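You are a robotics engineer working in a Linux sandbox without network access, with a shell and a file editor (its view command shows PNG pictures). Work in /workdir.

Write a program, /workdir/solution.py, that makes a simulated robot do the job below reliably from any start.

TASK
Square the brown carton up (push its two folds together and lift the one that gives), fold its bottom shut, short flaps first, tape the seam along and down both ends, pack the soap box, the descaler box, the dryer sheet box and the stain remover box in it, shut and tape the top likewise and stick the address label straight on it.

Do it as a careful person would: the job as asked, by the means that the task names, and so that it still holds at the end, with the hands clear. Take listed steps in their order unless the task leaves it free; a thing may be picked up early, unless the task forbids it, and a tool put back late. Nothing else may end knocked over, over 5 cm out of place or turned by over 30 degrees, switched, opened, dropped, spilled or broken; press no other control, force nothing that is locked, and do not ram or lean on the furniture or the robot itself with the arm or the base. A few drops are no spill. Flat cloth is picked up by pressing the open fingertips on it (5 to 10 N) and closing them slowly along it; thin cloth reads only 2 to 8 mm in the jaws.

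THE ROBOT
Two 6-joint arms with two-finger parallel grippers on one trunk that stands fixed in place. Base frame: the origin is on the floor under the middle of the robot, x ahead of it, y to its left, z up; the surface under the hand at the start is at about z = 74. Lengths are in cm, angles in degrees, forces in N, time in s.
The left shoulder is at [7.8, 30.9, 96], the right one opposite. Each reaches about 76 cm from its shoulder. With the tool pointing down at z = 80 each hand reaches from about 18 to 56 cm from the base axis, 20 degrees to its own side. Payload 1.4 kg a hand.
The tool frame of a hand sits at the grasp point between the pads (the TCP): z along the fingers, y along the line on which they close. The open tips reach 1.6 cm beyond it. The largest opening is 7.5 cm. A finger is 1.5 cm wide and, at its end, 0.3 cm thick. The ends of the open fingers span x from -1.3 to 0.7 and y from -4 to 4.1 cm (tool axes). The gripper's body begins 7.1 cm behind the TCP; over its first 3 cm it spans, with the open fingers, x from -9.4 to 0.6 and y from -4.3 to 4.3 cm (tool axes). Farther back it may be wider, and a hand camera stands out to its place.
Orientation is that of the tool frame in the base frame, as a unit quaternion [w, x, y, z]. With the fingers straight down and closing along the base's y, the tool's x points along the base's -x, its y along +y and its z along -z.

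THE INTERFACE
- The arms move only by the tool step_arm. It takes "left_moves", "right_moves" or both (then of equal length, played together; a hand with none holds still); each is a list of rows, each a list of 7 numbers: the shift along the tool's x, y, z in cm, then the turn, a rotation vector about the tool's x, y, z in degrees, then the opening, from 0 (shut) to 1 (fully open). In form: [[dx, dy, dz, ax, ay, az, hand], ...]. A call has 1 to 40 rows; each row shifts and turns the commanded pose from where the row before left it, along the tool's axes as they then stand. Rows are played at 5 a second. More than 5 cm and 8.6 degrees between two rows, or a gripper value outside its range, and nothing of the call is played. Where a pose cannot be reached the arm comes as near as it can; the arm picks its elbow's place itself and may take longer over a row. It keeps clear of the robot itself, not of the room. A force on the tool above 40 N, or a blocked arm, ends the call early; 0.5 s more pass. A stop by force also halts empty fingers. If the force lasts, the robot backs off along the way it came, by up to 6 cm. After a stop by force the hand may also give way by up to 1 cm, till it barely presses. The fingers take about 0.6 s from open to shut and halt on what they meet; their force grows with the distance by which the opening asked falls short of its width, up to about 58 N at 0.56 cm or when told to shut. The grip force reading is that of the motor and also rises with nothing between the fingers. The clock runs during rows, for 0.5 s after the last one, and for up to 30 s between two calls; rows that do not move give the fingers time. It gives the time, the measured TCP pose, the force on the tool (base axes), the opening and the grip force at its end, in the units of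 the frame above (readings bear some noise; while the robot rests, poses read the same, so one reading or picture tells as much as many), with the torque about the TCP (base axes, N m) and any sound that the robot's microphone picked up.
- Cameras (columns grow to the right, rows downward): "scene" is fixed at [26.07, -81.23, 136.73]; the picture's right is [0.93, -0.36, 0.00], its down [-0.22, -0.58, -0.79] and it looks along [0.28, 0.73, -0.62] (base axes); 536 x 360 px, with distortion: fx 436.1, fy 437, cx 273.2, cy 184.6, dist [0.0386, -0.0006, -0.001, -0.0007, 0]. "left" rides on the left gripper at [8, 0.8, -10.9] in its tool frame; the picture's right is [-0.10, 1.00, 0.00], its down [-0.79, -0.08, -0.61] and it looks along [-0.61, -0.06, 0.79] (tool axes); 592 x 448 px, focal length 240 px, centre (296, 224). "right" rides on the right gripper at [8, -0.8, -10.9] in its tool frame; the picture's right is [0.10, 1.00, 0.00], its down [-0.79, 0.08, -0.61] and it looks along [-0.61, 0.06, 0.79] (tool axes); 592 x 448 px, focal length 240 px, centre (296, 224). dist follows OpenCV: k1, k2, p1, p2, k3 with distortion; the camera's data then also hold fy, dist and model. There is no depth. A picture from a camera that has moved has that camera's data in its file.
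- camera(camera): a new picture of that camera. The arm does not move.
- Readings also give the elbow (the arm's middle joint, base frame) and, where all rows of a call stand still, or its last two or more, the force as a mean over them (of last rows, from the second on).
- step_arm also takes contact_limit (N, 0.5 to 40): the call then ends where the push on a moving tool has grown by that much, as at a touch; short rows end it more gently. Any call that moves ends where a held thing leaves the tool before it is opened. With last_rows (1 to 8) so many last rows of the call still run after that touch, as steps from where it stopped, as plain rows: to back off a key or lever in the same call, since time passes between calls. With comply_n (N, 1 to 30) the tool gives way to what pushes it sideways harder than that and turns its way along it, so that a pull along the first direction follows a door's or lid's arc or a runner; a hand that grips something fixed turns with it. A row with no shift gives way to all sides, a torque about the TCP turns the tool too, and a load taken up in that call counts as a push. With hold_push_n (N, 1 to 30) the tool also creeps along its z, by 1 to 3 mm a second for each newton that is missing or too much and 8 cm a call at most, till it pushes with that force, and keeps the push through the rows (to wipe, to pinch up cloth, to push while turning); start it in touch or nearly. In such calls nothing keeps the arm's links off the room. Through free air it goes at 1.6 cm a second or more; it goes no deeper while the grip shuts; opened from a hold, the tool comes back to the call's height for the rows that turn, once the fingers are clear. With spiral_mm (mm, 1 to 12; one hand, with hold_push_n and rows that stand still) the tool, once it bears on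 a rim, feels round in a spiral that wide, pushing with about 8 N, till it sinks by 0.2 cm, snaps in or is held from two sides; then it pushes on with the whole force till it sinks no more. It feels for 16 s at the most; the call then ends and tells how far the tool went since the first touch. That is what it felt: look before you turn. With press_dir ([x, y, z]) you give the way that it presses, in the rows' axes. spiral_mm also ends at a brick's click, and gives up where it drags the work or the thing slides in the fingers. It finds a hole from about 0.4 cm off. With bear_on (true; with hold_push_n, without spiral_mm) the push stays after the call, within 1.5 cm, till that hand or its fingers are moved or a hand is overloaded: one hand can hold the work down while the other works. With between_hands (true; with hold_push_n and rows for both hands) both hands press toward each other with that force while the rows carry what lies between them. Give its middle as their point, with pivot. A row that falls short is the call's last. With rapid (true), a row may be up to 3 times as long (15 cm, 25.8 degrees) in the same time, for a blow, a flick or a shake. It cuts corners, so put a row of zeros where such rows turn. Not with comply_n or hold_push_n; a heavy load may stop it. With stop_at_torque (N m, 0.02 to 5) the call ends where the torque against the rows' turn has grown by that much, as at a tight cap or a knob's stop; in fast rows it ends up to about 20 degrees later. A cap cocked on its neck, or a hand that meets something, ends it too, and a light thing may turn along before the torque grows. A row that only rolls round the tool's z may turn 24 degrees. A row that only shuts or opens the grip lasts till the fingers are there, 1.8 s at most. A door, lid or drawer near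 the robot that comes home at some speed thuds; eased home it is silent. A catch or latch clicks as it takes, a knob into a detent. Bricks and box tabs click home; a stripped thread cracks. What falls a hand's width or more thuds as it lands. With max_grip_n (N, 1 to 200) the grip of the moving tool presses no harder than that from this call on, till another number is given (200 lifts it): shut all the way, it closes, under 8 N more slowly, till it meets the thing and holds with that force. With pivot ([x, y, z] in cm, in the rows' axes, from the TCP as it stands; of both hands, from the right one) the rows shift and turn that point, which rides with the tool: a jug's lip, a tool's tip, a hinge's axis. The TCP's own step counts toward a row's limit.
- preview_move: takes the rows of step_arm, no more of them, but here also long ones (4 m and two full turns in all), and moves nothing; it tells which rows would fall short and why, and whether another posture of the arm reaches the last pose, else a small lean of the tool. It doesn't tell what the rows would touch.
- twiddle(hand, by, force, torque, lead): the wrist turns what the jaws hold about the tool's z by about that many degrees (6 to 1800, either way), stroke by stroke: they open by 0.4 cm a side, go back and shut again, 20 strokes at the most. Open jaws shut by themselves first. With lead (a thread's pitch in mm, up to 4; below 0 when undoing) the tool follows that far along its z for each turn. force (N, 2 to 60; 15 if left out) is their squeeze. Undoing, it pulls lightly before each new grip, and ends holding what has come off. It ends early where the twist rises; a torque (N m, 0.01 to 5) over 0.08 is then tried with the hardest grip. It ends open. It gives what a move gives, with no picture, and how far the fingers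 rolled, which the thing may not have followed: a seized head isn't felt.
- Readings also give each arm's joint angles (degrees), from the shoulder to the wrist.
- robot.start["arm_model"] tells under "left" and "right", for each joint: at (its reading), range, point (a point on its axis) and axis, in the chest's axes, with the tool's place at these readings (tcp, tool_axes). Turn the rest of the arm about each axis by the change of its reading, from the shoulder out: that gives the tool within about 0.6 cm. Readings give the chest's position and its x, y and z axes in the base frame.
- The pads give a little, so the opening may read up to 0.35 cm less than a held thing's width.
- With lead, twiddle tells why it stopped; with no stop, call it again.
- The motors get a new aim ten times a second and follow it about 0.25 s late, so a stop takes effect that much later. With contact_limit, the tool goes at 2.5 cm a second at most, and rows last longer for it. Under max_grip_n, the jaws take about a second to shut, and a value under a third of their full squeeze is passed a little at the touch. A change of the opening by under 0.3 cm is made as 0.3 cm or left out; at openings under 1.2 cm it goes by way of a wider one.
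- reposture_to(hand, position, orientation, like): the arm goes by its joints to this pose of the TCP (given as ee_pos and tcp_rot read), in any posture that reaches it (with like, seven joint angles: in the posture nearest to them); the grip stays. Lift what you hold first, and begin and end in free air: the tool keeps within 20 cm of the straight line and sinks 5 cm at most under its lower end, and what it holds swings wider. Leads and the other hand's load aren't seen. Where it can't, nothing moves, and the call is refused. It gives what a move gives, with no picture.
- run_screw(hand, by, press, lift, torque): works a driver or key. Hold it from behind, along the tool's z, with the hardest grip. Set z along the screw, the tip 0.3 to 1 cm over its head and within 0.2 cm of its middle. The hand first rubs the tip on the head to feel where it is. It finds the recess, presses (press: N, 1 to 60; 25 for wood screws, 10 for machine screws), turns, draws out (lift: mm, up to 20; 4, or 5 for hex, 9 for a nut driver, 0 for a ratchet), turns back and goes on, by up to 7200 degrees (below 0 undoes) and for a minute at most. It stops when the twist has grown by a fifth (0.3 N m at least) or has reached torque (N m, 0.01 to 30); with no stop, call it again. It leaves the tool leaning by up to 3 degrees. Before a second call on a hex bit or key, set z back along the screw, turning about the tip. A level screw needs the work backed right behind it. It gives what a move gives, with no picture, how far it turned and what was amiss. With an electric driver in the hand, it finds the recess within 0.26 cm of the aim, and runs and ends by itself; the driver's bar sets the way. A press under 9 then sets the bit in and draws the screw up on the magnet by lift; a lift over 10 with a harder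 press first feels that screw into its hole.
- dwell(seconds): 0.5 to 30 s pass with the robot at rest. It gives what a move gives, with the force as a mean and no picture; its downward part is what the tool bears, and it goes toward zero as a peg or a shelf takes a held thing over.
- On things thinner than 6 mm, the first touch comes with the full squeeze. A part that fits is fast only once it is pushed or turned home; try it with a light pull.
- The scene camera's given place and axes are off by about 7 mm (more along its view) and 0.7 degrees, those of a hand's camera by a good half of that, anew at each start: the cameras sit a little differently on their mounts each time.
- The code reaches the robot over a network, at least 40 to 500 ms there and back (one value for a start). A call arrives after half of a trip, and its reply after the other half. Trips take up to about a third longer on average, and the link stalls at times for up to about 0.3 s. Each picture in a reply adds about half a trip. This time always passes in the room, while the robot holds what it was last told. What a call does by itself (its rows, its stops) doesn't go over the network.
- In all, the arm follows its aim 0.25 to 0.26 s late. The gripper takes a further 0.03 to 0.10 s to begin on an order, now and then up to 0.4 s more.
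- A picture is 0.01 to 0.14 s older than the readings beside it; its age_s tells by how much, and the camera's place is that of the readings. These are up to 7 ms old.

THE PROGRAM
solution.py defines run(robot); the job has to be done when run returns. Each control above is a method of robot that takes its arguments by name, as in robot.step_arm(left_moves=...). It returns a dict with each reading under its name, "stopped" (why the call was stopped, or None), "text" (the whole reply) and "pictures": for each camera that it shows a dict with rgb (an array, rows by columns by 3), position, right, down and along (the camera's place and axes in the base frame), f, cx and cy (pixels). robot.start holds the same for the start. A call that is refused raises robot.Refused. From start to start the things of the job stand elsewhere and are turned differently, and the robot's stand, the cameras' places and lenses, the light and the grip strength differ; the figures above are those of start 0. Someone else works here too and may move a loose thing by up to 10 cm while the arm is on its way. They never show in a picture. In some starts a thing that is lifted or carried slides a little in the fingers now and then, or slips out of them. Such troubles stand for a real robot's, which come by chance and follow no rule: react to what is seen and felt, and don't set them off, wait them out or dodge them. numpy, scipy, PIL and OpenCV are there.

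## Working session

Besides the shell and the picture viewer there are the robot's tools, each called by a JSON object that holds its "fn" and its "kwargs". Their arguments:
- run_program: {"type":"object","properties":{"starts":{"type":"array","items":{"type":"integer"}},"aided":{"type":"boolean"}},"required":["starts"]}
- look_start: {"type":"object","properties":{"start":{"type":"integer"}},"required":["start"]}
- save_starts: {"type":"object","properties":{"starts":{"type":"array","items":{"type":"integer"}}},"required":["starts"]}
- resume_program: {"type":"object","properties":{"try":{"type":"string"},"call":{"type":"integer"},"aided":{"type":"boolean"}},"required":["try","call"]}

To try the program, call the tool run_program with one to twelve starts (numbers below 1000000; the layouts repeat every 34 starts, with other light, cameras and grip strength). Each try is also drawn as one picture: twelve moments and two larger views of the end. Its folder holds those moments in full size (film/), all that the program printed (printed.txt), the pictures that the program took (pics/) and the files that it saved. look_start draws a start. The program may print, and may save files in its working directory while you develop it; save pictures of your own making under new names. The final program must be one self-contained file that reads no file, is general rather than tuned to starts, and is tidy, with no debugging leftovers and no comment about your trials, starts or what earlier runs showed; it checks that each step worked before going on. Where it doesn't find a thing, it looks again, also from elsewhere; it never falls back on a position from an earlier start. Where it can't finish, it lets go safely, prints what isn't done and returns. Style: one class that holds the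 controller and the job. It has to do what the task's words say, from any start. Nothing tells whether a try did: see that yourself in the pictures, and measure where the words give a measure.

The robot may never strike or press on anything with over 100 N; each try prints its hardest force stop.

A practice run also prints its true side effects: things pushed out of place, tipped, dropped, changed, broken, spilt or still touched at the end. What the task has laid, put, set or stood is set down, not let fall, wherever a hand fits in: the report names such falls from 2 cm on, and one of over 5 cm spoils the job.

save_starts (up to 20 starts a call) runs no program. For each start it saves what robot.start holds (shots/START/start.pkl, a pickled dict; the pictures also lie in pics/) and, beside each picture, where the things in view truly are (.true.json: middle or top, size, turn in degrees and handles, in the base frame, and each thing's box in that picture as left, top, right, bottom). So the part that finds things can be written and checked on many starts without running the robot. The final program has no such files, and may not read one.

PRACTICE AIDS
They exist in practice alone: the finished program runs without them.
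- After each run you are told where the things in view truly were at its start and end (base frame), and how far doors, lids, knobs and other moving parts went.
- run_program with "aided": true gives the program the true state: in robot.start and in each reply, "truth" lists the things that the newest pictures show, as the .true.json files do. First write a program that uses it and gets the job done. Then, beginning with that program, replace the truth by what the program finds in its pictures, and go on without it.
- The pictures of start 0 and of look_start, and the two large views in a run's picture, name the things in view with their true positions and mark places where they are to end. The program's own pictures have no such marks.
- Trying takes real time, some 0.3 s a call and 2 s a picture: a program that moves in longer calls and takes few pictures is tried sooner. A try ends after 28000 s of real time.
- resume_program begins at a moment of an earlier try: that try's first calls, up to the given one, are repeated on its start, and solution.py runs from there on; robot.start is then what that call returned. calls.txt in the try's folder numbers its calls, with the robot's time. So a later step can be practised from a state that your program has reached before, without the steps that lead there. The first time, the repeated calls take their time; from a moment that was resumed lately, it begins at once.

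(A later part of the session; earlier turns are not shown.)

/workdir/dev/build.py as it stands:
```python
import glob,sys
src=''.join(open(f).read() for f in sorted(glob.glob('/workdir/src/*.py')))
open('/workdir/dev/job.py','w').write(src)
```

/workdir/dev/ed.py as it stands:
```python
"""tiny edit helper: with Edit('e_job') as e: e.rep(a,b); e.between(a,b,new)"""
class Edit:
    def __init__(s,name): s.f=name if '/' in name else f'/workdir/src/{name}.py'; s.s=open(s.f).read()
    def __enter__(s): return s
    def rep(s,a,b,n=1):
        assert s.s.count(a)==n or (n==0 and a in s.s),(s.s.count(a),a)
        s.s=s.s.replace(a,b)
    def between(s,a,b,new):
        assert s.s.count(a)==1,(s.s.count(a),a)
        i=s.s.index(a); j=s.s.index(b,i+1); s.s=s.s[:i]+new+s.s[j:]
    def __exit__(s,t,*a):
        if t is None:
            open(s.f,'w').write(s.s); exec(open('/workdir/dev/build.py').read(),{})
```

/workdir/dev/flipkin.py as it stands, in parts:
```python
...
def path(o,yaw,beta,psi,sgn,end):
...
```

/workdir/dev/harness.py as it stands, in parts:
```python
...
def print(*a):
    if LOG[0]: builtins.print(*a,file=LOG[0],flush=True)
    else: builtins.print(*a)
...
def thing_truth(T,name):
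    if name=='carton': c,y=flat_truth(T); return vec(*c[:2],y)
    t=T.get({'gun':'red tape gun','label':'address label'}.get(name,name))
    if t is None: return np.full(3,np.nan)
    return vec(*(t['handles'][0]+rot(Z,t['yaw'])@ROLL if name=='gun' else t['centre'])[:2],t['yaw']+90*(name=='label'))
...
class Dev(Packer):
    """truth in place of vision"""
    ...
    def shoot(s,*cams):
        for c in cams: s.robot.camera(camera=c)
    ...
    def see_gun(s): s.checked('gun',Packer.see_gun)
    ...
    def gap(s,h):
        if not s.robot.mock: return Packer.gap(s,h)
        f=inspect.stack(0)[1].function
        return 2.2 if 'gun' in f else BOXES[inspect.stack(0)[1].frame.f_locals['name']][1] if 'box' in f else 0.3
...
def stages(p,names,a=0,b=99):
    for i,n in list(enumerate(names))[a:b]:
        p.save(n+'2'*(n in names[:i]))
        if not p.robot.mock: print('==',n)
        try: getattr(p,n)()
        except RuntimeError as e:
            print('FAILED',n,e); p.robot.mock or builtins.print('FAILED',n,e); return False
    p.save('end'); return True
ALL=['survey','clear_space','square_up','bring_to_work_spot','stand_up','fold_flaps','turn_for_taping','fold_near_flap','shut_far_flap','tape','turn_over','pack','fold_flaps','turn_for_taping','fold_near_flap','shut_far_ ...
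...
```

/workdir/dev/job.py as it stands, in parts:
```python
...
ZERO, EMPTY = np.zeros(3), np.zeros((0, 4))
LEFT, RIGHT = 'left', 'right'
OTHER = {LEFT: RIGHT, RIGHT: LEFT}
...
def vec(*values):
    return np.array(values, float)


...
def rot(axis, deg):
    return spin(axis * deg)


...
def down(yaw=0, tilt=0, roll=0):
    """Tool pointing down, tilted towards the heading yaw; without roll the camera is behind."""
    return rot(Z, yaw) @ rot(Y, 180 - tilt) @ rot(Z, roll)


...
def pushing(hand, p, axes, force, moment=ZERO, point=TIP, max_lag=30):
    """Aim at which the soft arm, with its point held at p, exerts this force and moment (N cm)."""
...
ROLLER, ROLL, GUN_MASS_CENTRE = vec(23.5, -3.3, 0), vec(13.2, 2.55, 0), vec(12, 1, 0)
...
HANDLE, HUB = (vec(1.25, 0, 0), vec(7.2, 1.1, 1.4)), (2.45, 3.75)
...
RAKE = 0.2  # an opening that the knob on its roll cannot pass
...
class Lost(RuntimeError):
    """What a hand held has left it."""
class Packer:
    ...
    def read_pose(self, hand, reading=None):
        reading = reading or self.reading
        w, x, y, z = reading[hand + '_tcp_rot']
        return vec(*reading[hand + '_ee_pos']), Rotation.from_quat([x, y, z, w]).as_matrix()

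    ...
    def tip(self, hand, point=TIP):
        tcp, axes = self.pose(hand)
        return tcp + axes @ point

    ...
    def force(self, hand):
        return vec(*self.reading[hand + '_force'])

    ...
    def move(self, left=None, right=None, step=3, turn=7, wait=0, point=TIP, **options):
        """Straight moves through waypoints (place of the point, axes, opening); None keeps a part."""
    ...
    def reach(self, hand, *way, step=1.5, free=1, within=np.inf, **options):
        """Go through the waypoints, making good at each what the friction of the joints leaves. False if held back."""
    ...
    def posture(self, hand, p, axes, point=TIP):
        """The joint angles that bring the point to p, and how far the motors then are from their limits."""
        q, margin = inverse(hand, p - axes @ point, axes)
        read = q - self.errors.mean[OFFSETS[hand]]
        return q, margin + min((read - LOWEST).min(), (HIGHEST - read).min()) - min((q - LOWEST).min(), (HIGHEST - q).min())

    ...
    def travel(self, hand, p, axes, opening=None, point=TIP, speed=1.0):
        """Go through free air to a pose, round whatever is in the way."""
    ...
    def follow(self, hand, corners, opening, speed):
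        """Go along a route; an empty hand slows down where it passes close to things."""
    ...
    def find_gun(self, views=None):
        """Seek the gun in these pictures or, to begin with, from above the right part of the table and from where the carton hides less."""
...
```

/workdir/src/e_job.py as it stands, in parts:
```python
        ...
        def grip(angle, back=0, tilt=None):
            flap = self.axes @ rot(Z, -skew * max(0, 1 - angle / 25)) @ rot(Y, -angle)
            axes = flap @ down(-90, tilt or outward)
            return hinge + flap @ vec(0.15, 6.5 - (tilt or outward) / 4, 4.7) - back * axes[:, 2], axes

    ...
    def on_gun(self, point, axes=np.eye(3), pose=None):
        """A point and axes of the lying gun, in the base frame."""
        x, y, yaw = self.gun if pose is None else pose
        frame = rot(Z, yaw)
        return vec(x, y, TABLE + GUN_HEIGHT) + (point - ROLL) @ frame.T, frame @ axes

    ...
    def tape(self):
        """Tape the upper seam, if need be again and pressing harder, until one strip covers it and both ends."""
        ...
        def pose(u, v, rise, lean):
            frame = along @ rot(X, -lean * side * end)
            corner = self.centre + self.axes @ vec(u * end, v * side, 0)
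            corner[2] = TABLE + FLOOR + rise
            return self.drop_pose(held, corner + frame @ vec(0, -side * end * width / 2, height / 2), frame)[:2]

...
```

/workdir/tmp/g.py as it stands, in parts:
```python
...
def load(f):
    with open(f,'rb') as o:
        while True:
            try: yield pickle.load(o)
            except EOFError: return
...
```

```bash
cd /workdir; python - <<'E'
import sys; sys.path.insert(0,'/workdir/dev')
from ed import Edit
with Edit('d_vision') as e:
    e.rep('''            for x, z, yaw, tilt in ((50, 104, 15, 35), (36, 102, -8, 22)):
                self.travel(RIGHT, vec(x, self.gun_home[1] / 2 - 24, z), down(yaw, tilt), 1)
''','''            for place, tool in ((vec(50, -44, 104), down(15, 35)), (vec(36, self.gun_home[1] / 2 - 24, 102), down(-8, 22))):
                self.travel(RIGHT, place, tool, 1)
''')
E
cat > solution.py <<'E'
import sys; sys.path.insert(0,'/workdir/dev')
from harness import *
def run(robot):
    p=Dev(robot,load='/workdir/runs/115_start2015/tape.pkl')
    p.robot.n=193
    p.command={h:(*p.read_pose(h),p.gap(h)/7.5) for h in OTHER}
    p.gun_moved=True
    p.find_gun()
    s=p; yaw=-22; tool=down(yaw,52)
    def on_hub(ahead,rise=0): return s.on_gun(ROLL)[0] + rot(Z, yaw) @ vec(ahead, 0, HUB[0] + rise)
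    for push in (8,14):
        s.travel(RIGHT,on_hub(-6,6),tool,1); s.see_gun(); print(s.posture(RIGHT,on_hub(-3),tool))
        s.reach(RIGHT,(on_hub(-3,2),tool,RAKE))
        for ahead,pull,pu in ((-3,0,0),(-3,0,push),(-4,0.4*push,push),(-6,0.4*push,push),(-9,0.4*push,push)):
            s.move(right=pushing(RIGHT,on_hub(ahead),tool,rot(Z,yaw)@vec(-pull,0,-pu)),step=1,wait=1); print('   gun',thing_truth(s.robot.T,'gun'),s.force(RIGHT))
        s.shoot('scene','right')
        s.move(right=[(s.tip(RIGHT) + rise * Z, tool) for rise in (0, 6)], step=1.5)
        s.find_gun()
E
```

```text
(no output)
```

{"fn": "resume_program", "kwargs": {"try": "113_start2015", "call": 193, "aided": true}}

```text
start 2015: the program ran to its end; ended at 517 s after 54 calls; force stops 0; side effects: parcel front bottom is still touched; picture: runs/119_start2015/film.png
truly, at the start (base frame, cm): brown carton middle [45.9, -12.0, 74.2], turned -68.0 degrees; soap box middle [47.8, 6.8, 75.6], turned 13.0 degrees; brown carton inside top [41.8, -13.7, 81.8], turned -68.0 degrees; descaler box middle [43.4, 22.3, 76.1], turned 71.0 degrees; dryer sheet box middle [51.6, 28.0, 75.8], turned 92.0 degrees; stain remover box middle [64.0, 2.1, 75.8], turned 178.0 degrees; address label middle [70.2, 17.1, 81.5], turned -79.0 degrees; brown carton left bottom flap middle [36.9, -12.5, 74.8], turned to 0.0 degrees (shut 90.0, open 0.0); brown carton front bottom flap middle [37.7, -15.4, 74.2], turned to 0.0 degrees (shut 90.0, open 0.0); brown carton left wall middle [44.7, -9.2, 74.8], turned to 2.0 degrees (shut 90.0, open 0.0); brown carton left top flap middle [52.6, -6.0, 74.8], turned to 0.0 degrees (shut 90.0, open 0.0); brown carton back bottom flap middle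 [43.4, -29.3, 75.1], turned to 0.0 degrees (shut 90.0, open 0.0); brown carton front top flap middle [54.1, -8.6, 74.2], turned to 0.0 degrees (shut 90.0, open 0.0); brown carton back wall middle [51.6, -25.9, 75.1], turned to 178.0 degrees (shut 90.0, open 0.0); brown carton right bottom flap middle [44.9, -31.9, 74.4], turned to -0.0 degrees (shut 90.0, open 0.0); brown carton back top flap middle [59.8, -22.5, 75.1], turned to 0.0 degrees (shut 90.0, open 0.0)
truly, at the end (base frame, cm): brown carton middle [40.8, -24.5, 86.6], turned -48.0 degrees; soap box middle [49.9, 13.5, 75.6], turned 30.0 degrees; brown carton inside top [46.5, -19.3, 91.1], turned -48.0 degrees; descaler box middle [43.4, 22.3, 76.1], turned 71.0 degrees; dryer sheet box middle [51.6, 28.0, 75.8], turned 92.0 degrees; stain remover box middle [64.0, 2.1, 75.8], turned 178.0 degrees; address label middle [70.2, 17.1, 81.5], turned -79.0 degrees; brown carton left bottom flap middle [41.9, -14.2, 91.5], turned to 88.1 degrees (shut 90.0, open 0.0); brown carton front bottom flap middle [43.4, -22.1, 93.1], turned to 68.1 degrees (shut 90.0, open 0.0); brown carton left wall middle [39.3, -11.4, 86.6], turned to 90.5 degrees (shut 90.0, open 0.0); brown carton back bottom flap middle [49.8, -16.1, 94.0], turned to 52.7 degrees (shut 90.0, open 0.0); brown carton back wall middle [52.1, -14.1, 86.6], turned to 89.5 degrees (shut 90.0, open 0.0); brown carton right bottom flap middle [51.0, -24.4, 91.4], turned to 88.5 degrees (shut 90.0, open 0.0); brown carton left top flap middle [39.3, -11.4, 78.2], turned to 1.0 degrees (shut 90.0, open 0.0); brown carton front top flap middle [40.8, -24.5, 77.8], turned to 0.5 degrees (shut 90.0, open 0.0); brown carton right wall middle [53.6, -27.2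, 86.6], turned to 90.5 degrees (shut 90.0, open 0.0)
truly, parts that move: brown carton left bottom flap turns from 90 (shut) to 0 (open) degrees: 0 at the start, 0 to 90 on the way, 88.1 at the end; brown carton front bottom flap turns from 90 (shut) to 0 (open) degrees: 0 at the start, 0 to 90.3 on the way, 68.1 at the end; brown carton left wall turns from 90 (shut) to 0 (open) degrees: 2 at the start, 2 to 90.8 on the way, 90.5 at the end; brown carton left top flap turns from 90 (shut) to 0 (open) degrees: 0 at the start, 0 to 1 on the way, 1 at the end; brown carton back bottom flap turns from 90 (shut) to 0 (open) degrees: 0 at the start, 0 to 89.5 on the way, 52.7 at the end; brown carton front top flap turns from 90 (shut) to 0 (open) degrees: 0 at the start, 0 to 3.6 on the way, 0.5 at the end; brown carton back wall turns from 90 (shut) to 0 (open) degrees: 178 at the start, 89.2 to 178 on the way, 89.5 at the end; brown carton right bottom flap turns from 90 (shut) to 0 (open) degrees: -0 at the start, -0 to 90 on the way, 88.5 at the end
```

```bash
cd /workdir; sed 's/ C\[.*//' runs/119_start2015/log.txt | cut -c1-200; ls runs/119_start2015/pics | grep png
```

```text
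#194 travel:644/find_gun:781 R[ 49.9 -44.3 103.9] e0.3 F1 g7.50
#197 travel:644/find_gun:781 R[ 36.2 -43.9 102. ] e0.2 F2 g7.50
   seek gun (array([ 73.4, -59.6,  71.5]), 0.85, array([0.3, 0.3, 0.8])) true [ 75.  -57.9  71. ]
#200 travel:644 R[ 67.5 -57.6  85.4] e0.4 F1 g7.50
   saw gun moved [-0.3 -0.3 -0.3] err [-1.9 -2.   0.2] q0.80
(array([-24.6,  77.5,  33.9,  16.6,  -2. ,  -1.6]), np.float64(9.149232913067742))
#203 reach:547 R[ 70.7 -59.2  82.6] e1.4 F5 g1.45
#204 reach:547 R[ 70.1 -58.8  80.5] e0.4 F4 g1.45
#205 reach:547 R[ 69.8 -58.7  80.5] e0.6 F1 g1.45
#206  R[ 70.5 -59.2  80.3] e1.0 F0 g1.45
   gun [ 75.1 -57.9  71. ] [0.4 0.  0.3]
#207  R[ 70.  -59.   79.4] e9.7 F11 g1.45
   gun [ 74.6 -57.8  71. ] [-0.2  0.1 10.5]
#208  R[ 69.8 -58.9  80.4] e12.9 F4 g1.45
#209 reposture left moved 2.6 dt 1.2 
#210 reposture right moved 0.1 dt 1.1 
   gun [ 75.2 -58.   71. ] [ 5.8 -1.9 -1.8]
#211  R[ 64.2 -56.2  74.5] e5.7 F7 g1.45
   gun [ 75.4 -58.1  70. ] [ 1.9 -0.3  6.3]
#212  R[ 61.9 -55.2  74.5] e5.8 F5 g1.45
   gun [ 75.4 -58.1  70. ] [ 3.8 -0.4  2.7]
#215  R[ 61.8 -55.2  80. ] e0.5 F1 g1.45
#216 travel:644/find_gun:781 R[ 50.2 -44.  103.7] e0.3 F1 g7.50
#219 travel:644/find_gun:781 R[ 36.2 -43.9 102. ] e0.2 F2 g7.50
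   seek gun (array([ 73.9, -59.9,  70.1]), 0.8, array([0.3, 0.3, 0.8])) true [ 75.4 -58.1  70. ]
#222 travel:644 R[ 68.3 -57.5  85.7] e0.4 F4 g7.50
   saw gun moved [-0.3 -0.2 -0.3] err [-1.8 -2.  -0.2] q0.79
(array([-24.5,  82.7,  23.4,  22. ,  -2. ,  -1.5]), np.float64(-1.442280842801324))
#225 reach:547 R[ 71.2 -59.   83.4] e2.1 F8 g1.52
#226 reach:547 R[ 70.9 -58.9  80.4] e0.8 F1 g1.52
#227 reach:547 R[ 70.7 -59.   80.5] e0.1 F1 g1.52
#228  R[ 71.1 -59.   80.3] e1.0 F7 g1.52
   gun [ 75.5 -58.1  70. ] [-5.9  2.1  1.8]
#229  R[ 71.7 -59.3  80.7] e15.7 F6 g1.52
#230 reposture left moved 1.3 dt 1.1 
#231 reposture right moved 0.6 dt 1.1 
#232 renew_aims:519 L[ 41.4 -16.6  95.2] e3.1 F4 g3.34
   gun [ 75.7 -58.2  70. ] [ 1.5 -1.   0.6]
#233  R[ 70.1 -58.6  80.3] e14.9 F6 g1.52
#234 reposture left moved 0.9 dt 1.1 
#235 reposture right moved 0.3 dt 1.3 
#236 renew_aims:519 L[ 40.9 -16.6  94.6] e2.5 F4 g3.34
   gun [ 75.9 -58.3  70. ] [ 1.5 -1.  -0.2]
#237  R[ 64.9 -56.4  74.4] e8.2 F8 g1.52
   gun [ 76.1 -58.4  69. ] [ 3.2 -0.4  7. ]
#238  R[ 62.3 -55.3  74.3] e8.3 F7 g1.52
   gun [ 76.1 -58.4  69. ] [ 4.9 -1.3  4.9]
#241  R[ 62.2 -55.1  79.8] e0.6 F1 g1.52
#242 travel:644/find_gun:781 R[ 50.1 -44.3 103.8] e0.4 F4 g7.48
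#245 travel:644/find_gun:781 R[ 36.2 -43.6 101.8] e0.5 F3 g7.48
   seek gun (array([ 74.5, -60.2,  69.6]), 0.84, array([0.3, 0.3, 0.8])) true [ 76.1 -58.4  69. ]
235_right.png
236_scene.png
238_right.png
239_scene.png
241_right.png
242_scene.png
253_scene.png
254_right.png
257_right.png
258_scene.png
260_right.png
261_scene.png
263_right.png
264_scene.png
280_scene.png
281_right.png
284_right.png
285_scene.png
287_right.png
288_scene.png
```

```bash
cd /workdir
cat > dev/drops.py <<'E'
"""practice only: open the fingers on the way with the gun, to get fallen-gun states for the recovery"""
from harness import *
def with_drops(fractions):
    left=list(fractions); follow=Packer.follow
    def dropping(s,hand,corners,opening,speed):
        if hand==RIGHT and left and len(s.load[hand]) and 'handle' not in s.obstacles and 'take_gun' in [f.function for f in inspect.stack(0)]:
            f=left.pop(0); fine=np.vstack([corners[0]]+[np.linspace(a,b,40)[1:] for a,b in zip(corners,corners[1:])])
            k=int(f*(len(fine)-1)); follow(s,hand,fine[sorted({*range(0,k,39),k})],opening,speed)
            s.load[hand]=EMPTY; print('PRACTICE DROP',f,s.tip(RIGHT))
            s.move(right=(s.tip(RIGHT),s.pose(RIGHT)[1],0.6),wait=10); s.grip(RIGHT,1); raise Lost('practice drop')
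        return follow(s,hand,corners,opening,speed)
    Dev.follow=dropping
E
cat > solution.py <<'E'
import sys; sys.path.insert(0,'/workdir/dev')
from drops import *
def run(robot):
    p=Dev(robot)
    r=np.random.default_rng(int(abs(robot.start['left_ee_pos'][0])*1000))
    with_drops([r.uniform(0.45,0.8),r.uniform(0.7,1.0)])
    stages(p,ALL,0,10)
E
```

```text
(no output)
```

{"fn": "run_program", "kwargs": {"starts": [541,542,543,544,545,546], "aided": true}}

```text
start 541: the program ran to its end; ended at 1132 s after 777 calls; force stops 0; side effects: none; picture: runs/120_start541/film.png
truly, at the start (base frame, cm): brown carton middle [31.0, -11.8, 74.2], turned -89.0 degrees; soap box middle [30.9, 27.6, 75.6], turned 11.0 degrees; brown carton inside top [26.5, -11.8, 81.8], turned -89.0 degrees; descaler box middle [44.2, 21.8, 76.1], turned 0.0 degrees; dryer sheet box middle [36.7, 6.1, 75.8], turned 80.0 degrees; stain remover box middle [52.7, -1.2, 75.8], turned 115.0 degrees; address label middle [56.0, 17.1, 81.5], turned -91.0 degrees; brown carton left wall middle [30.9, -8.8, 74.8], turned to 2.0 degrees (shut 90.0, open 0.0); brown carton left top flap middle [39.4, -8.7, 74.8], turned to 0.0 degrees (shut 90.0, open 0.0); brown carton left bottom flap middle [22.5, -8.8, 74.8], turned to 0.0 degrees (shut 90.0, open 0.0); brown carton front top flap middle [39.9, -11.7, 74.2], turned to 0.0 degrees (shut 90.0, open 0.0); brown carton front bottom flap middle [22.1, -11.9, 74.2], turned to 0.0 degrees (shut 90.0, open 0.0); brown carton back wall middle [31.1, -26.8, 75.1], turned to 178.0 degrees (shut 90.0, open 0.0); brown carton back top flap middle [40.0, -26.7, 75.1], turned to 0.0 degrees (shut 90.0, open 0.0);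 brown carton back bottom flap middle [22.2, -26.9, 75.1], turned to 0.0 degrees (shut 90.0, open 0.0); brown carton right wall middle [31.2, -29.8, 74.4], turned to 2.0 degrees (shut 90.0, open 0.0)
truly, at the end (base frame, cm): brown carton middle [36.4, -25.1, 86.6], turned -50.0 degrees; soap box middle [30.9, 27.6, 75.6], turned 11.0 degrees; descaler box middle [44.2, 21.8, 76.1], turned 0.0 degrees; dryer sheet box middle [37.6, 9.9, 75.8], turned 150.0 degrees; brown carton front bottom flap middle [38.7, -23.1, 94.0], turned to 52.7 degrees (shut 90.0, open 0.0); brown carton left bottom flap middle [37.8, -14.7, 91.5], turned to 87.9 degrees (shut 90.0, open 0.0); brown carton back bottom flap middle [45.7, -16.9, 94.1], turned to 52.2 degrees (shut 90.0, open 0.0); brown carton right bottom flap middle [46.6, -25.3, 91.5], turned to 88.0 degrees (shut 90.0, open 0.0); brown carton left wall middle [35.3, -11.9, 86.6], turned to 91.0 degrees (shut 90.0, open 0.0); brown carton right wall middle [49.1, -28.2, 86.6], turned to 91.0 degrees (shut 90.0, open 0.0); brown carton back wall middle [48.0, -15.0, 86.6], turned to 89.0 degrees (shut 90.0, open 0.0); brown carton front top flap middle [36.5, -25.0, 77.8], turned to 1.6 degrees (shut 90.0, open 0.0); brown carton left top flap middle [35.3, -11.9, 78.2], turned to 1.0 degrees (shut 90.0, open 0.0); brown carton right top flap middle [49.0, -28.1, 78.2], turned to 1.0 degrees (shut 90.0, open 0.0); brown carton back top flap middle [48.0, -14.9, 77.8], turned to -1.0 degrees (shut 90.0, open 0.0); red tape gun middle [52.6, -36.4, 76.7], turned -98.0 degrees
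truly, parts that move: brown carton left wall turns from 90 (shut) to 0 (open) degrees: 2 at the start, 2 to 135 on the way, 91 at the end; brown carton left top flap turns from 90 (shut) to 0 (open) degrees: 0 at the start, 0 to 1.5 on the way, 1 at the end; brown carton left bottom flap turns from 90 (shut) to 0 (open) degrees: 0 at the start, -0.1 to 129.4 on the way, 87.9 at the end; brown carton front top flap turns from 90 (shut) to 0 (open) degrees: 0 at the start, -0.1 to 3.9 on the way, 1.6 at the end; brown carton front bottom flap turns from 90 (shut) to 0 (open) degrees: 0 at the start, -0.4 to 90.3 on the way, 52.7 at the end; brown carton back wall turns from 90 (shut) to 0 (open) degrees: 178 at the start, 45 to 178 on the way, 89 at the end; brown carton back top flap turns from 90 (shut) to 0 (open) degrees: 0 at the start, -1.3 to 2.3 on the way, -1 at the end; brown carton back bottom flap turns from 90 (shut) to 0 (open) degrees: 0 at the start, -2.6 to 89.1 on the way, 52.2 at the end
FAILED tape the tape does not cover the seam and both ends

start 542: the program ran to its end; ended at 1158 s after 791 calls; force stops 0; side effects: none; picture: runs/120_start542/film.png
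truly, at the start (base frame, cm): soap box middle [38.8, 24.2, 75.6], turned 113.0 degrees; brown carton inside top [42.9, -11.5, 81.8], turned -90.0 degrees; descaler box middle [38.0, 10.7, 76.1], turned -46.0 degrees; dryer sheet box middle [52.2, 19.1, 75.8], turned 152.0 degrees; stain remover box middle [63.8, -1.0, 75.8], turned 73.0 degrees; address label middle [61.9, 15.5, 81.5], turned -90.0 degrees; pump housing middle [42.5, 46.0, 77.2], turned -90.0 degrees; brown carton right bottom flap middle [38.9, -29.5, 74.4], turned to -0.0 degrees (shut 90.0, open 0.0); scrap tray middle [54.4, 47.0, 75.2], turned -90.0 degrees; brown carton back bottom flap middle [38.5, -26.5, 75.1], turned to 0.0 degrees (shut 90.0, open 0.0); red tape gun middle [52.3, -51.1, 76.9], turned 10.0 degrees; brown carton back wall middle [47.4, -26.5, 75.1], turned to 178.0 degrees (shut 90.0, open 0.0); brown carton back top flap middle [56.3, -26.5, 75.1], turned to 0.0 degrees (shut 90.0, open 0.0); brown carton front bottom flap middle [38.5, -11.5, 74.2], turned to 0.0 degrees (shut 90.0, open 0.0)
truly, at the end (base frame, cm): brown carton middle [39.5, -26.0, 86.6], turned -46.0 degrees; soap box middle [38.8, 24.2, 75.6], turned 113.0 degrees; brown carton inside top [45.0, -20.6, 91.1], turned -46.0 degrees; descaler box middle [38.0, 10.7, 76.1], turned -46.0 degrees; dryer sheet box middle [52.2, 19.1, 75.8], turned 152.0 degrees; stain remover box middle [63.8, -1.0, 75.8], turned 73.0 degrees; address label middle [61.9, 15.5, 81.5], turned -90.0 degrees; brown carton front bottom flap middle [41.7, -23.9, 94.0], turned to 52.5 degrees (shut 90.0, open 0.0); brown carton left bottom flap middle [40.2, -15.7, 91.5], turned to 87.2 degrees (shut 90.0, open 0.0);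 brown carton right bottom flap middle [49.8, -25.6, 91.5], turned to 87.1 degrees (shut 90.0, open 0.0); brown carton back bottom flap middle [48.3, -17.4, 94.1], turned to 52.3 degrees (shut 90.0, open 0.0); brown carton left wall middle [37.6, -12.9, 86.6], turned to 89.9 degrees (shut 90.0, open 0.0); brown carton right wall middle [52.4, -28.3, 86.6], turned to 89.9 degrees (shut 90.0, open 0.0); brown carton back wall middle [50.5, -15.3, 86.6], turned to 90.1 degrees (shut 90.0, open 0.0); brown carton front top flap middle [39.5, -25.9, 77.8], turned to 1.6 degrees (shut 90.0, open 0.0); brown carton left top flap middle [37.6, -13.0, 78.2], turned to 1.0 degrees (shut 90.0, open 0.0)
truly, parts that move: brown carton right bottom flap turns from 90 (shut) to 0 (open) degrees: -0 at the start, -0 to 106.2 on the way, 87.1 at the end; brown carton back bottom flap turns from 90 (shut) to 0 (open) degrees: 0 at the start, -2.5 to 89.7 on the way, 52.3 at the end; brown carton back wall turns from 90 (shut) to 0 (open) degrees: 178 at the start, 45 to 178 on the way, 90.1 at the end; brown carton back top flap turns from 90 (shut) to 0 (open) degrees: 0 at the start, -3.8 to 1.3 on the way, -1 at the end; brown carton front bottom flap turns from 90 (shut) to 0 (open) degrees: 0 at the start, -1.5 to 90.3 on the way, 52.5 at the end; brown carton left bottom flap turns from 90 (shut) to 0 (open) degrees: 0 at the start, 0 to 131.7 on the way, 87.2 at the end; brown carton left wall turns from 90 (shut) to 0 (open) degrees: 2 at the start, 2 to 135 on the way, 89.9 at the end; brown carton left top flap turns from 90 (shut) to 0 (open) degrees: 0 at the start, 0 to 1.5 on the way, 1 at the end
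FAILED tape the tape does not cover the seam and both ends

start 543: the program ran to its end; ended at 1273 s after 1055 calls; force stops 0; side effects: none; picture: runs/120_start543/film.png
truly, at the start (base frame, cm): brown carton middle [38.2, -14.6, 74.2], turned -102.0 degrees; soap box middle [42.1, 15.2, 75.6], turned 97.0 degrees; brown carton inside top [33.8, -13.7, 81.8], turned -102.0 degrees; descaler box middle [32.3, 5.1, 76.1], turned -165.0 degrees; dryer sheet box middle [29.9, 23.3, 75.8], turned 62.0 degrees; stain remover box middle [45.6, 2.4, 75.8], turned -144.0 degrees; address label middle [55.0, 18.1, 81.5], turned -87.0 degrees; brown carton left bottom flap middle [30.5, -9.9, 74.8], turned to 0.0 degrees (shut 90.0, open 0.0); brown carton front bottom flap middle [29.5, -12.8, 74.2], turned to 0.0 degrees (shut 90.0, open 0.0); brown carton left wall middle [38.8, -11.6, 74.8], turned to 2.0 degrees (shut 90.0, open 0.0); brown carton back bottom flap middle [26.4, -27.4, 75.1], turned to 0.0 degrees (shut 90.0, open 0.0); brown carton left top flap middle [47.1, -13.4, 74.8], turned to 0.0 degrees (shut 90.0, open 0.0); brown carton back wall middle [35.1, -29.3, 75.1], turned to 178.0 degrees (shut 90.0, open 0.0); brown carton front top flap middle [46.9, -16.4, 74.2], turned to 0.0 degrees (shut 90.0, open 0.0); brown carton right bottom flap middle [26.2, -30.5, 74.4], turned to -0.0 degrees (shut 90.0, open 0.0); brown carton right wall middle [34.5, -32.2, 74.4], turned to 2.0 degrees (shut 90.0, open 0.0)
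truly, at the end (base frame, cm): brown carton middle [36.1, -24.1, 86.6], turned -51.0 degrees; soap box middle [42.1, 15.2, 75.6], turned 97.0 degrees; descaler box middle [32.5, 5.8, 76.1], turned -170.0 degrees; dryer sheet box middle [29.9, 23.3, 75.8], turned 62.0 degrees; stain remover box middle [44.0, 28.2, 75.8], turned 120.0 degrees; address label middle [55.0, 18.1, 81.5], turned -87.0 degrees; brown carton front bottom flap middle [38.5, -22.2, 94.0], turned to 52.6 degrees (shut 90.0, open 0.0); brown carton left bottom flap middle [37.8, -13.9, 91.5], turned to 87.2 degrees (shut 90.0, open 0.0); brown carton right bottom flap middle [46.4, -24.7, 91.5], turned to 87.1 degrees (shut 90.0, open 0.0); brown carton back bottom flap middle [45.8, -16.4, 94.1], turned to 52.0 degrees (shut 90.0, open 0.0); brown carton left wall middle [35.4, -10.9, 86.6], turned to 89.9 degrees (shut 90.0, open 0.0); brown carton right wall middle [48.8, -27.6, 86.6], turned to 89.9 degrees (shut 90.0, open 0.0); brown carton back wall middle [48.1, -14.5, 86.6], turned to 90.1 degrees (shut 90.0, open 0.0); brown carton front top flap middle [36.2, -24.0, 77.8], turned to 1.2 degrees (shut 90.0, open 0.0); brown carton left top flap middle [35.5, -11.0, 78.2], turned to 1.0 degrees (shut 90.0, open 0.0); brown carton right top flap middle [48.7, -27.6, 78.2], turned to 1.4 degrees (shut 90.0, open 0.0)
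truly, parts that move: brown carton left bottom flap turns from 90 (shut) to 0 (open) degrees: 0 at the start, -0.1 to 129.1 on the way, 87.2 at the end; brown carton front bottom flap turns from 90 (shut) to 0 (open) degrees: 0 at the start, -1.5 to 90.3 on the way, 52.6 at the end; brown carton left wall turns from 90 (shut) to 0 (open) degrees: 2 at the start, 2 to 135 on the way, 89.9 at the end; brown carton back bottom flap turns from 90 (shut) to 0 (open) degrees: 0 at the start, -2.9 to 90.3 on the way, 52 at the end; brown carton left top flap turns from 90 (shut) to 0 (open) degrees: 0 at the start, 0 to 1.4 on the way, 1 at the end; brown carton back wall turns from 90 (shut) to 0 (open) degrees: 178 at the start, 45 to 178 on the way, 90.1 at the end; brown carton front top flap turns from 90 (shut) to 0 (open) degrees: 0 at the start, -1.3 to 5.2 on the way, 1.2 at the end; brown carton right bottom flap turns from 90 (shut) to 0 (open) degrees: -0 at the start, -0 to 120 on the way, 87.1 at the end
FAILED tape the tape does not cover the seam and both ends

start 544: the program ran to its end; ended at 951 s after 795 calls; force stops 0; side effects: none; picture: runs/120_start544/film.png
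truly, at the start (base frame, cm): brown carton middle [52.2, -19.9, 74.2], turned -90.0 degrees; soap box middle [41.6, 1.5, 75.6], turned 46.0 degrees; brown carton inside top [47.8, -19.9, 81.8], turned -90.0 degrees; descaler box middle [49.3, 18.7, 76.1], turned -100.0 degrees; dryer sheet box middle [51.9, 5.2, 75.8], turned -90.0 degrees; stain remover box middle [53.4, -5.3, 75.8], turned 174.0 degrees; address label middle [62.2, 14.0, 81.5], turned -75.0 degrees; pump housing middle [42.5, 41.0, 77.2], turned -90.0 degrees; brown carton left bottom flap middle [43.7, -16.9, 74.8], turned to 0.0 degrees (shut 90.0, open 0.0); brown carton front bottom flap middle [43.4, -19.9, 74.2], turned to 0.0 degrees (shut 90.0, open 0.0); brown carton back bottom flap middle [43.4, -34.9, 75.1], turned to 0.0 degrees (shut 90.0, open 0.0); brown carton left wall middle [52.2, -16.9, 74.8], turned to 2.0 degrees (shut 90.0, open 0.0); brown carton right bottom flap middle [43.8, -37.9, 74.4], turned to -0.0 degrees (shut 90.0, open 0.0); pump gasket middle [49.9, 61.0, 81.3], turned -90.0 degrees; brown carton back wall middle [52.3, -34.9, 75.1], turned to 178.0 degrees (shut 90.0, open 0.0); scrap tray middle [54.4, 42.0, 75.2], turned -90.0 degrees
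truly, at the end (base frame, cm): brown carton middle [38.5, -25.6, 86.6], turned -49.0 degrees; soap box middle [38.7, 6.9, 75.6], turned -30.0 degrees; descaler box middle [49.3, 18.7, 76.1], turned -100.0 degrees; dryer sheet box middle [56.6, 28.2, 75.8], turned -30.0 degrees; stain remover box middle [41.6, 24.8, 75.8], turned -120.0 degrees; address label middle [62.2, 14.0, 81.5], turned -75.0 degrees; brown carton front bottom flap middle [40.7, -23.6, 94.0], turned to 52.5 degrees (shut 90.0, open 0.0); brown carton left bottom flap middle [39.8, -15.3, 91.5], turned to 87.4 degrees (shut 90.0, open 0.0); brown carton right bottom flap middle [48.7, -25.8, 91.5], turned to 87.4 degrees (shut 90.0, open 0.0); brown carton back bottom flap middle [47.8, -17.5, 94.1], turned to 52.3 degrees (shut 90.0, open 0.0); brown carton left wall middle [37.3, -12.5, 86.6], turned to 90.2 degrees (shut 90.0, open 0.0); brown carton right wall middle [51.2, -28.7, 86.6], turned to 90.2 degrees (shut 90.0, open 0.0); brown carton back wall middle [50.0, -15.5, 86.6], turned to 89.8 degrees (shut 90.0, open 0.0); brown carton front top flap middle [38.5, -25.5, 77.8], turned to 1.5 degrees (shut 90.0, open 0.0); brown carton left top flap middle [37.3, -12.5, 78.2], turned to 1.0 degrees (shut 90.0, open 0.0); brown carton right top flap middle [51.2, -28.7, 78.2], turned to -0.0 degrees (shut 90.0, open 0.0)
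truly, parts that move: brown carton left bottom flap turns from 90 (shut) to 0 (open) degrees: 0 at the start, -0.1 to 128.1 on the way, 87.4 at the end; brown carton front bottom flap turns from 90 (shut) to 0 (open) degrees: 0 at the start, -0.1 to 90.3 on the way, 52.5 at the end; brown carton back bottom flap turns from 90 (shut) to 0 (open) degrees: 0 at the start, -1.7 to 89.2 on the way, 52.3 at the end; brown carton left wall turns from 90 (shut) to 0 (open) degrees: 2 at the start, 2 to 135 on the way, 90.2 at the end; brown carton right bottom flap turns from 90 (shut) to 0 (open) degrees: -0 at the start, -0 to 117.8 on the way, 87.4 at the end; brown carton back wall turns from 90 (shut) to 0 (open) degrees: 178 at the start, 45 to 178 on the way, 89.8 at the end; brown carton right wall turns from 90 (shut) to 0 (open) degrees: 2 at the start, 2 to 135 on the way, 90.2 at the end; brown carton right top flap turns from 90 (shut) to 0 (open) degrees: -0 at the start, -0 to -0 on the way, -0 at the end
FAILED tape the tape does not cover the seam and both ends

start 545: the program ran to its end; ended at 1114 s after 829 calls; force stops 0; side effects: none; picture: runs/120_start545/film.png
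truly, at the start (base frame, cm): brown carton middle [39.8, -24.8, 74.2], turned -104.0 degrees; soap box middle [32.0, 0.7, 75.6], turned -64.0 degrees; brown carton inside top [35.4, -23.7, 81.8], turned -104.0 degrees; descaler box middle [47.8, 8.6, 76.1], turned -116.0 degrees; dryer sheet box middle [42.7, -4.9, 75.8], turned 171.0 degrees; stain remover box middle [60.8, -8.0, 75.8], turned 2.0 degrees; address label middle [59.2, 6.3, 81.5], turned -98.0 degrees; pump housing middle [37.5, 36.0, 77.2], turned -90.0 degrees; brown carton front bottom flap middle [31.2, -22.6, 74.2], turned to 0.0 degrees (shut 90.0, open 0.0); brown carton left bottom flap middle [32.3, -19.8, 74.8], turned to 0.0 degrees (shut 90.0, open 0.0); brown carton back bottom flap middle [27.4, -37.1, 75.1], turned to 0.0 degrees (shut 90.0, open 0.0); brown carton left wall middle [40.5, -21.9, 74.8], turned to 2.0 degrees (shut 90.0, open 0.0); brown carton back wall middle [36.0, -39.3, 75.1], turned to 178.0 degrees (shut 90.0, open 0.0); pump gasket middle [44.9, 56.0, 81.3], turned -90.0 degrees; brown carton left top flap middle [48.7, -24.0, 74.8], turned to 0.0 degrees (shut 90.0, open 0.0); brown carton front top flap middle [48.4, -27.0, 74.2], turned to 0.0 degrees (shut 90.0, open 0.0)
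truly, at the end (base frame, cm): brown carton middle [36.9, -23.8, 86.6], turned -47.0 degrees; soap box middle [35.3, 7.4, 75.6], turned -29.0 degrees; descaler box middle [47.8, 8.6, 76.1], turned -116.0 degrees; dryer sheet box middle [40.7, 17.2, 75.8], turned -120.0 degrees; stain remover box middle [52.4, 20.2, 75.8], turned 2.0 degrees; address label middle [59.2, 6.3, 81.5], turned -98.0 degrees; brown carton front bottom flap middle [39.1, -21.8, 94.0], turned to 52.6 degrees (shut 90.0, open 0.0); brown carton left bottom flap middle [37.8, -13.5, 91.5], turned to 87.2 degrees (shut 90.0, open 0.0); brown carton right bottom flap middle [47.2, -23.6, 91.5], turned to 87.2 degrees (shut 90.0, open 0.0); brown carton back bottom flap middle [45.9, -15.4, 94.1], turned to 52.1 degrees (shut 90.0, open 0.0); brown carton left wall middle [35.2, -10.8, 86.6], turned to 90.0 degrees (shut 90.0, open 0.0); brown carton right wall middle [49.8, -26.4, 86.6], turned to 90.0 degrees (shut 90.0, open 0.0); brown carton back wall middle [48.1, -13.3, 86.6], turned to 90.0 degrees (shut 90.0, open 0.0); brown carton front top flap middle [37.0, -23.8, 77.8], turned to 1.3 degrees (shut 90.0, open 0.0); brown carton left top flap middle [35.2, -10.8, 78.2], turned to 0.9 degrees (shut 90.0, open 0.0); brown carton right top flap middle [49.7, -26.3, 78.2], turned to 1.1 degrees (shut 90.0, open 0.0)
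truly, parts that move: brown carton front bottom flap turns from 90 (shut) to 0 (open) degrees: 0 at the start, -0.4 to 90.3 on the way, 52.6 at the end; brown carton left bottom flap turns from 90 (shut) to 0 (open) degrees: 0 at the start, -0.1 to 126.5 on the way, 87.2 at the end; brown carton back bottom flap turns from 90 (shut) to 0 (open) degrees: 0 at the start, -1.7 to 89 on the way, 52.1 at the end; brown carton left wall turns from 90 (shut) to 0 (open) degrees: 2 at the start, 2 to 135 on the way, 90 at the end; brown carton back wall turns from 90 (shut) to 0 (open) degrees: 178 at the start, 45 to 178 on the way, 90 at the end; brown carton left top flap turns from 90 (shut) to 0 (open) degrees: 0 at the start, 0 to 1.3 on the way, 0.9 at the end; brown carton front top flap turns from 90 (shut) to 0 (open) degrees: 0 at the start, -0.2 to 4 on the way, 1.3 at the end; brown carton back top flap turns from 90 (shut) to 0 (open) degrees: 0 at the start, -2.5 to 1.7 on the way, -1 at the end
FAILED tape the tape does not cover the seam and both ends

start 546: the program ran to its end; ended at 1129 s after 846 calls; force stops 0; side effects: none; picture: runs/120_start546/film.png
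truly, at the start (base frame, cm): soap box middle [37.3, 10.6, 75.6], turned 88.0 degrees; brown carton inside top [45.9, -2.5, 81.8], turned -110.0 degrees; descaler box middle [66.3, 7.8, 76.1], turned -6.0 degrees; dryer sheet box middle [46.7, 20.6, 75.8], turned 69.0 degrees; stain remover box middle [68.1, -3.6, 75.8], turned -58.0 degrees; address label middle [62.4, 26.4, 81.5], turned -93.0 degrees; red tape gun middle [56.2, -44.9, 76.9], turned 2.0 degrees; brown carton left bottom flap middle [43.1, 1.7, 74.8], turned to 0.0 degrees (shut 90.0, open 0.0); brown carton front bottom flap middle [41.7, -1.0, 74.2], turned to 0.0 degrees (shut 90.0, open 0.0); brown carton right wall middle [44.0, -21.0, 74.4], turned to 2.0 degrees (shut 90.0, open 0.0); brown carton left wall middle [51.1, -1.2, 74.8], turned to 2.0 degrees (shut 90.0, open 0.0); brown carton right top flap middle [52.0, -23.8, 74.4], turned to -0.0 degrees (shut 90.0, open 0.0); brown carton right bottom flap middle [36.0, -18.1, 74.4], turned to -0.0 degrees (shut 90.0, open 0.0); pump housing middle [42.5, 51.0, 77.2], turned -90.0 degrees; label feeder middle [64.9, 26.3, 77.7], turned -93.0 degrees; brown carton back wall middle [45.0, -18.2, 75.1], turned to 178.0 degrees (shut 90.0, open 0.0)
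truly, at the end (base frame, cm): brown carton middle [37.3, -25.2, 86.6], turned -47.0 degrees; soap box middle [39.6, 31.4, 75.6], turned -150.0 degrees; descaler box middle [67.4, 9.1, 76.1], turned -21.0 degrees; dryer sheet box middle [46.7, 20.6, 75.8], turned 69.0 degrees; stain remover box middle [51.8, 37.2, 75.8], turned -4.0 degrees; address label middle [62.4, 26.4, 81.5], turned -93.0 degrees; brown carton front bottom flap middle [39.5, -23.1, 94.0], turned to 52.5 degrees (shut 90.0, open 0.0); brown carton left bottom flap middle [38.2, -14.9, 91.5], turned to 87.3 degrees (shut 90.0, open 0.0); brown carton right bottom flap middle [47.6, -24.9, 91.5], turned to 87.3 degrees (shut 90.0, open 0.0); brown carton back bottom flap middle [46.3, -16.7, 94.0], turned to 52.3 degrees (shut 90.0, open 0.0); brown carton left wall middle [35.6, -12.1, 86.6], turned to 90.1 degrees (shut 90.0, open 0.0); brown carton right wall middle [50.2, -27.7, 86.6], turned to 90.1 degrees (shut 90.0, open 0.0); brown carton back wall middle [48.5, -14.6, 86.6], turned to 89.9 degrees (shut 90.0, open 0.0); brown carton front top flap middle [37.4, -25.1, 77.8], turned to 1.6 degrees (shut 90.0, open 0.0); brown carton left top flap middle [35.6, -12.2, 78.2], turned to 1.3 degrees (shut 90.0, open 0.0); brown carton right top flap middle [50.2, -27.7, 78.2], turned to -0.0 degrees (shut 90.0, open 0.0)
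truly, parts that move: brown carton left bottom flap turns from 90 (shut) to 0 (open) degrees: 0 at the start, -0.6 to 129.9 on the way, 87.3 at the end; brown carton front bottom flap turns from 90 (shut) to 0 (open) degrees: 0 at the start, -1.8 to 90.3 on the way, 52.5 at the end; brown carton right wall turns from 90 (shut) to 0 (open) degrees: 2 at the start, 2 to 135 on the way, 90.1 at the end; brown carton left wall turns from 90 (shut) to 0 (open) degrees: 2 at the start, 2 to 135 on the way, 90.1 at the end; brown carton right top flap turns from 90 (shut) to 0 (open) degrees: -0 at the start, -0 to -0 on the way, -0 at the end; brown carton right bottom flap turns from 90 (shut) to 0 (open) degrees: -0 at the start, -0 to 116.5 on the way, 87.3 at the end; brown carton back wall turns from 90 (shut) to 0 (open) degrees: 178 at the start, 45 to 178 on the way, 89.9 at the end; brown carton back bottom flap turns from 90 (shut) to 0 (open) degrees: 0 at the start, -2.3 to 89.2 on the way, 52.3 at the end
FAILED tape the tape does not cover the seam and both ends
```

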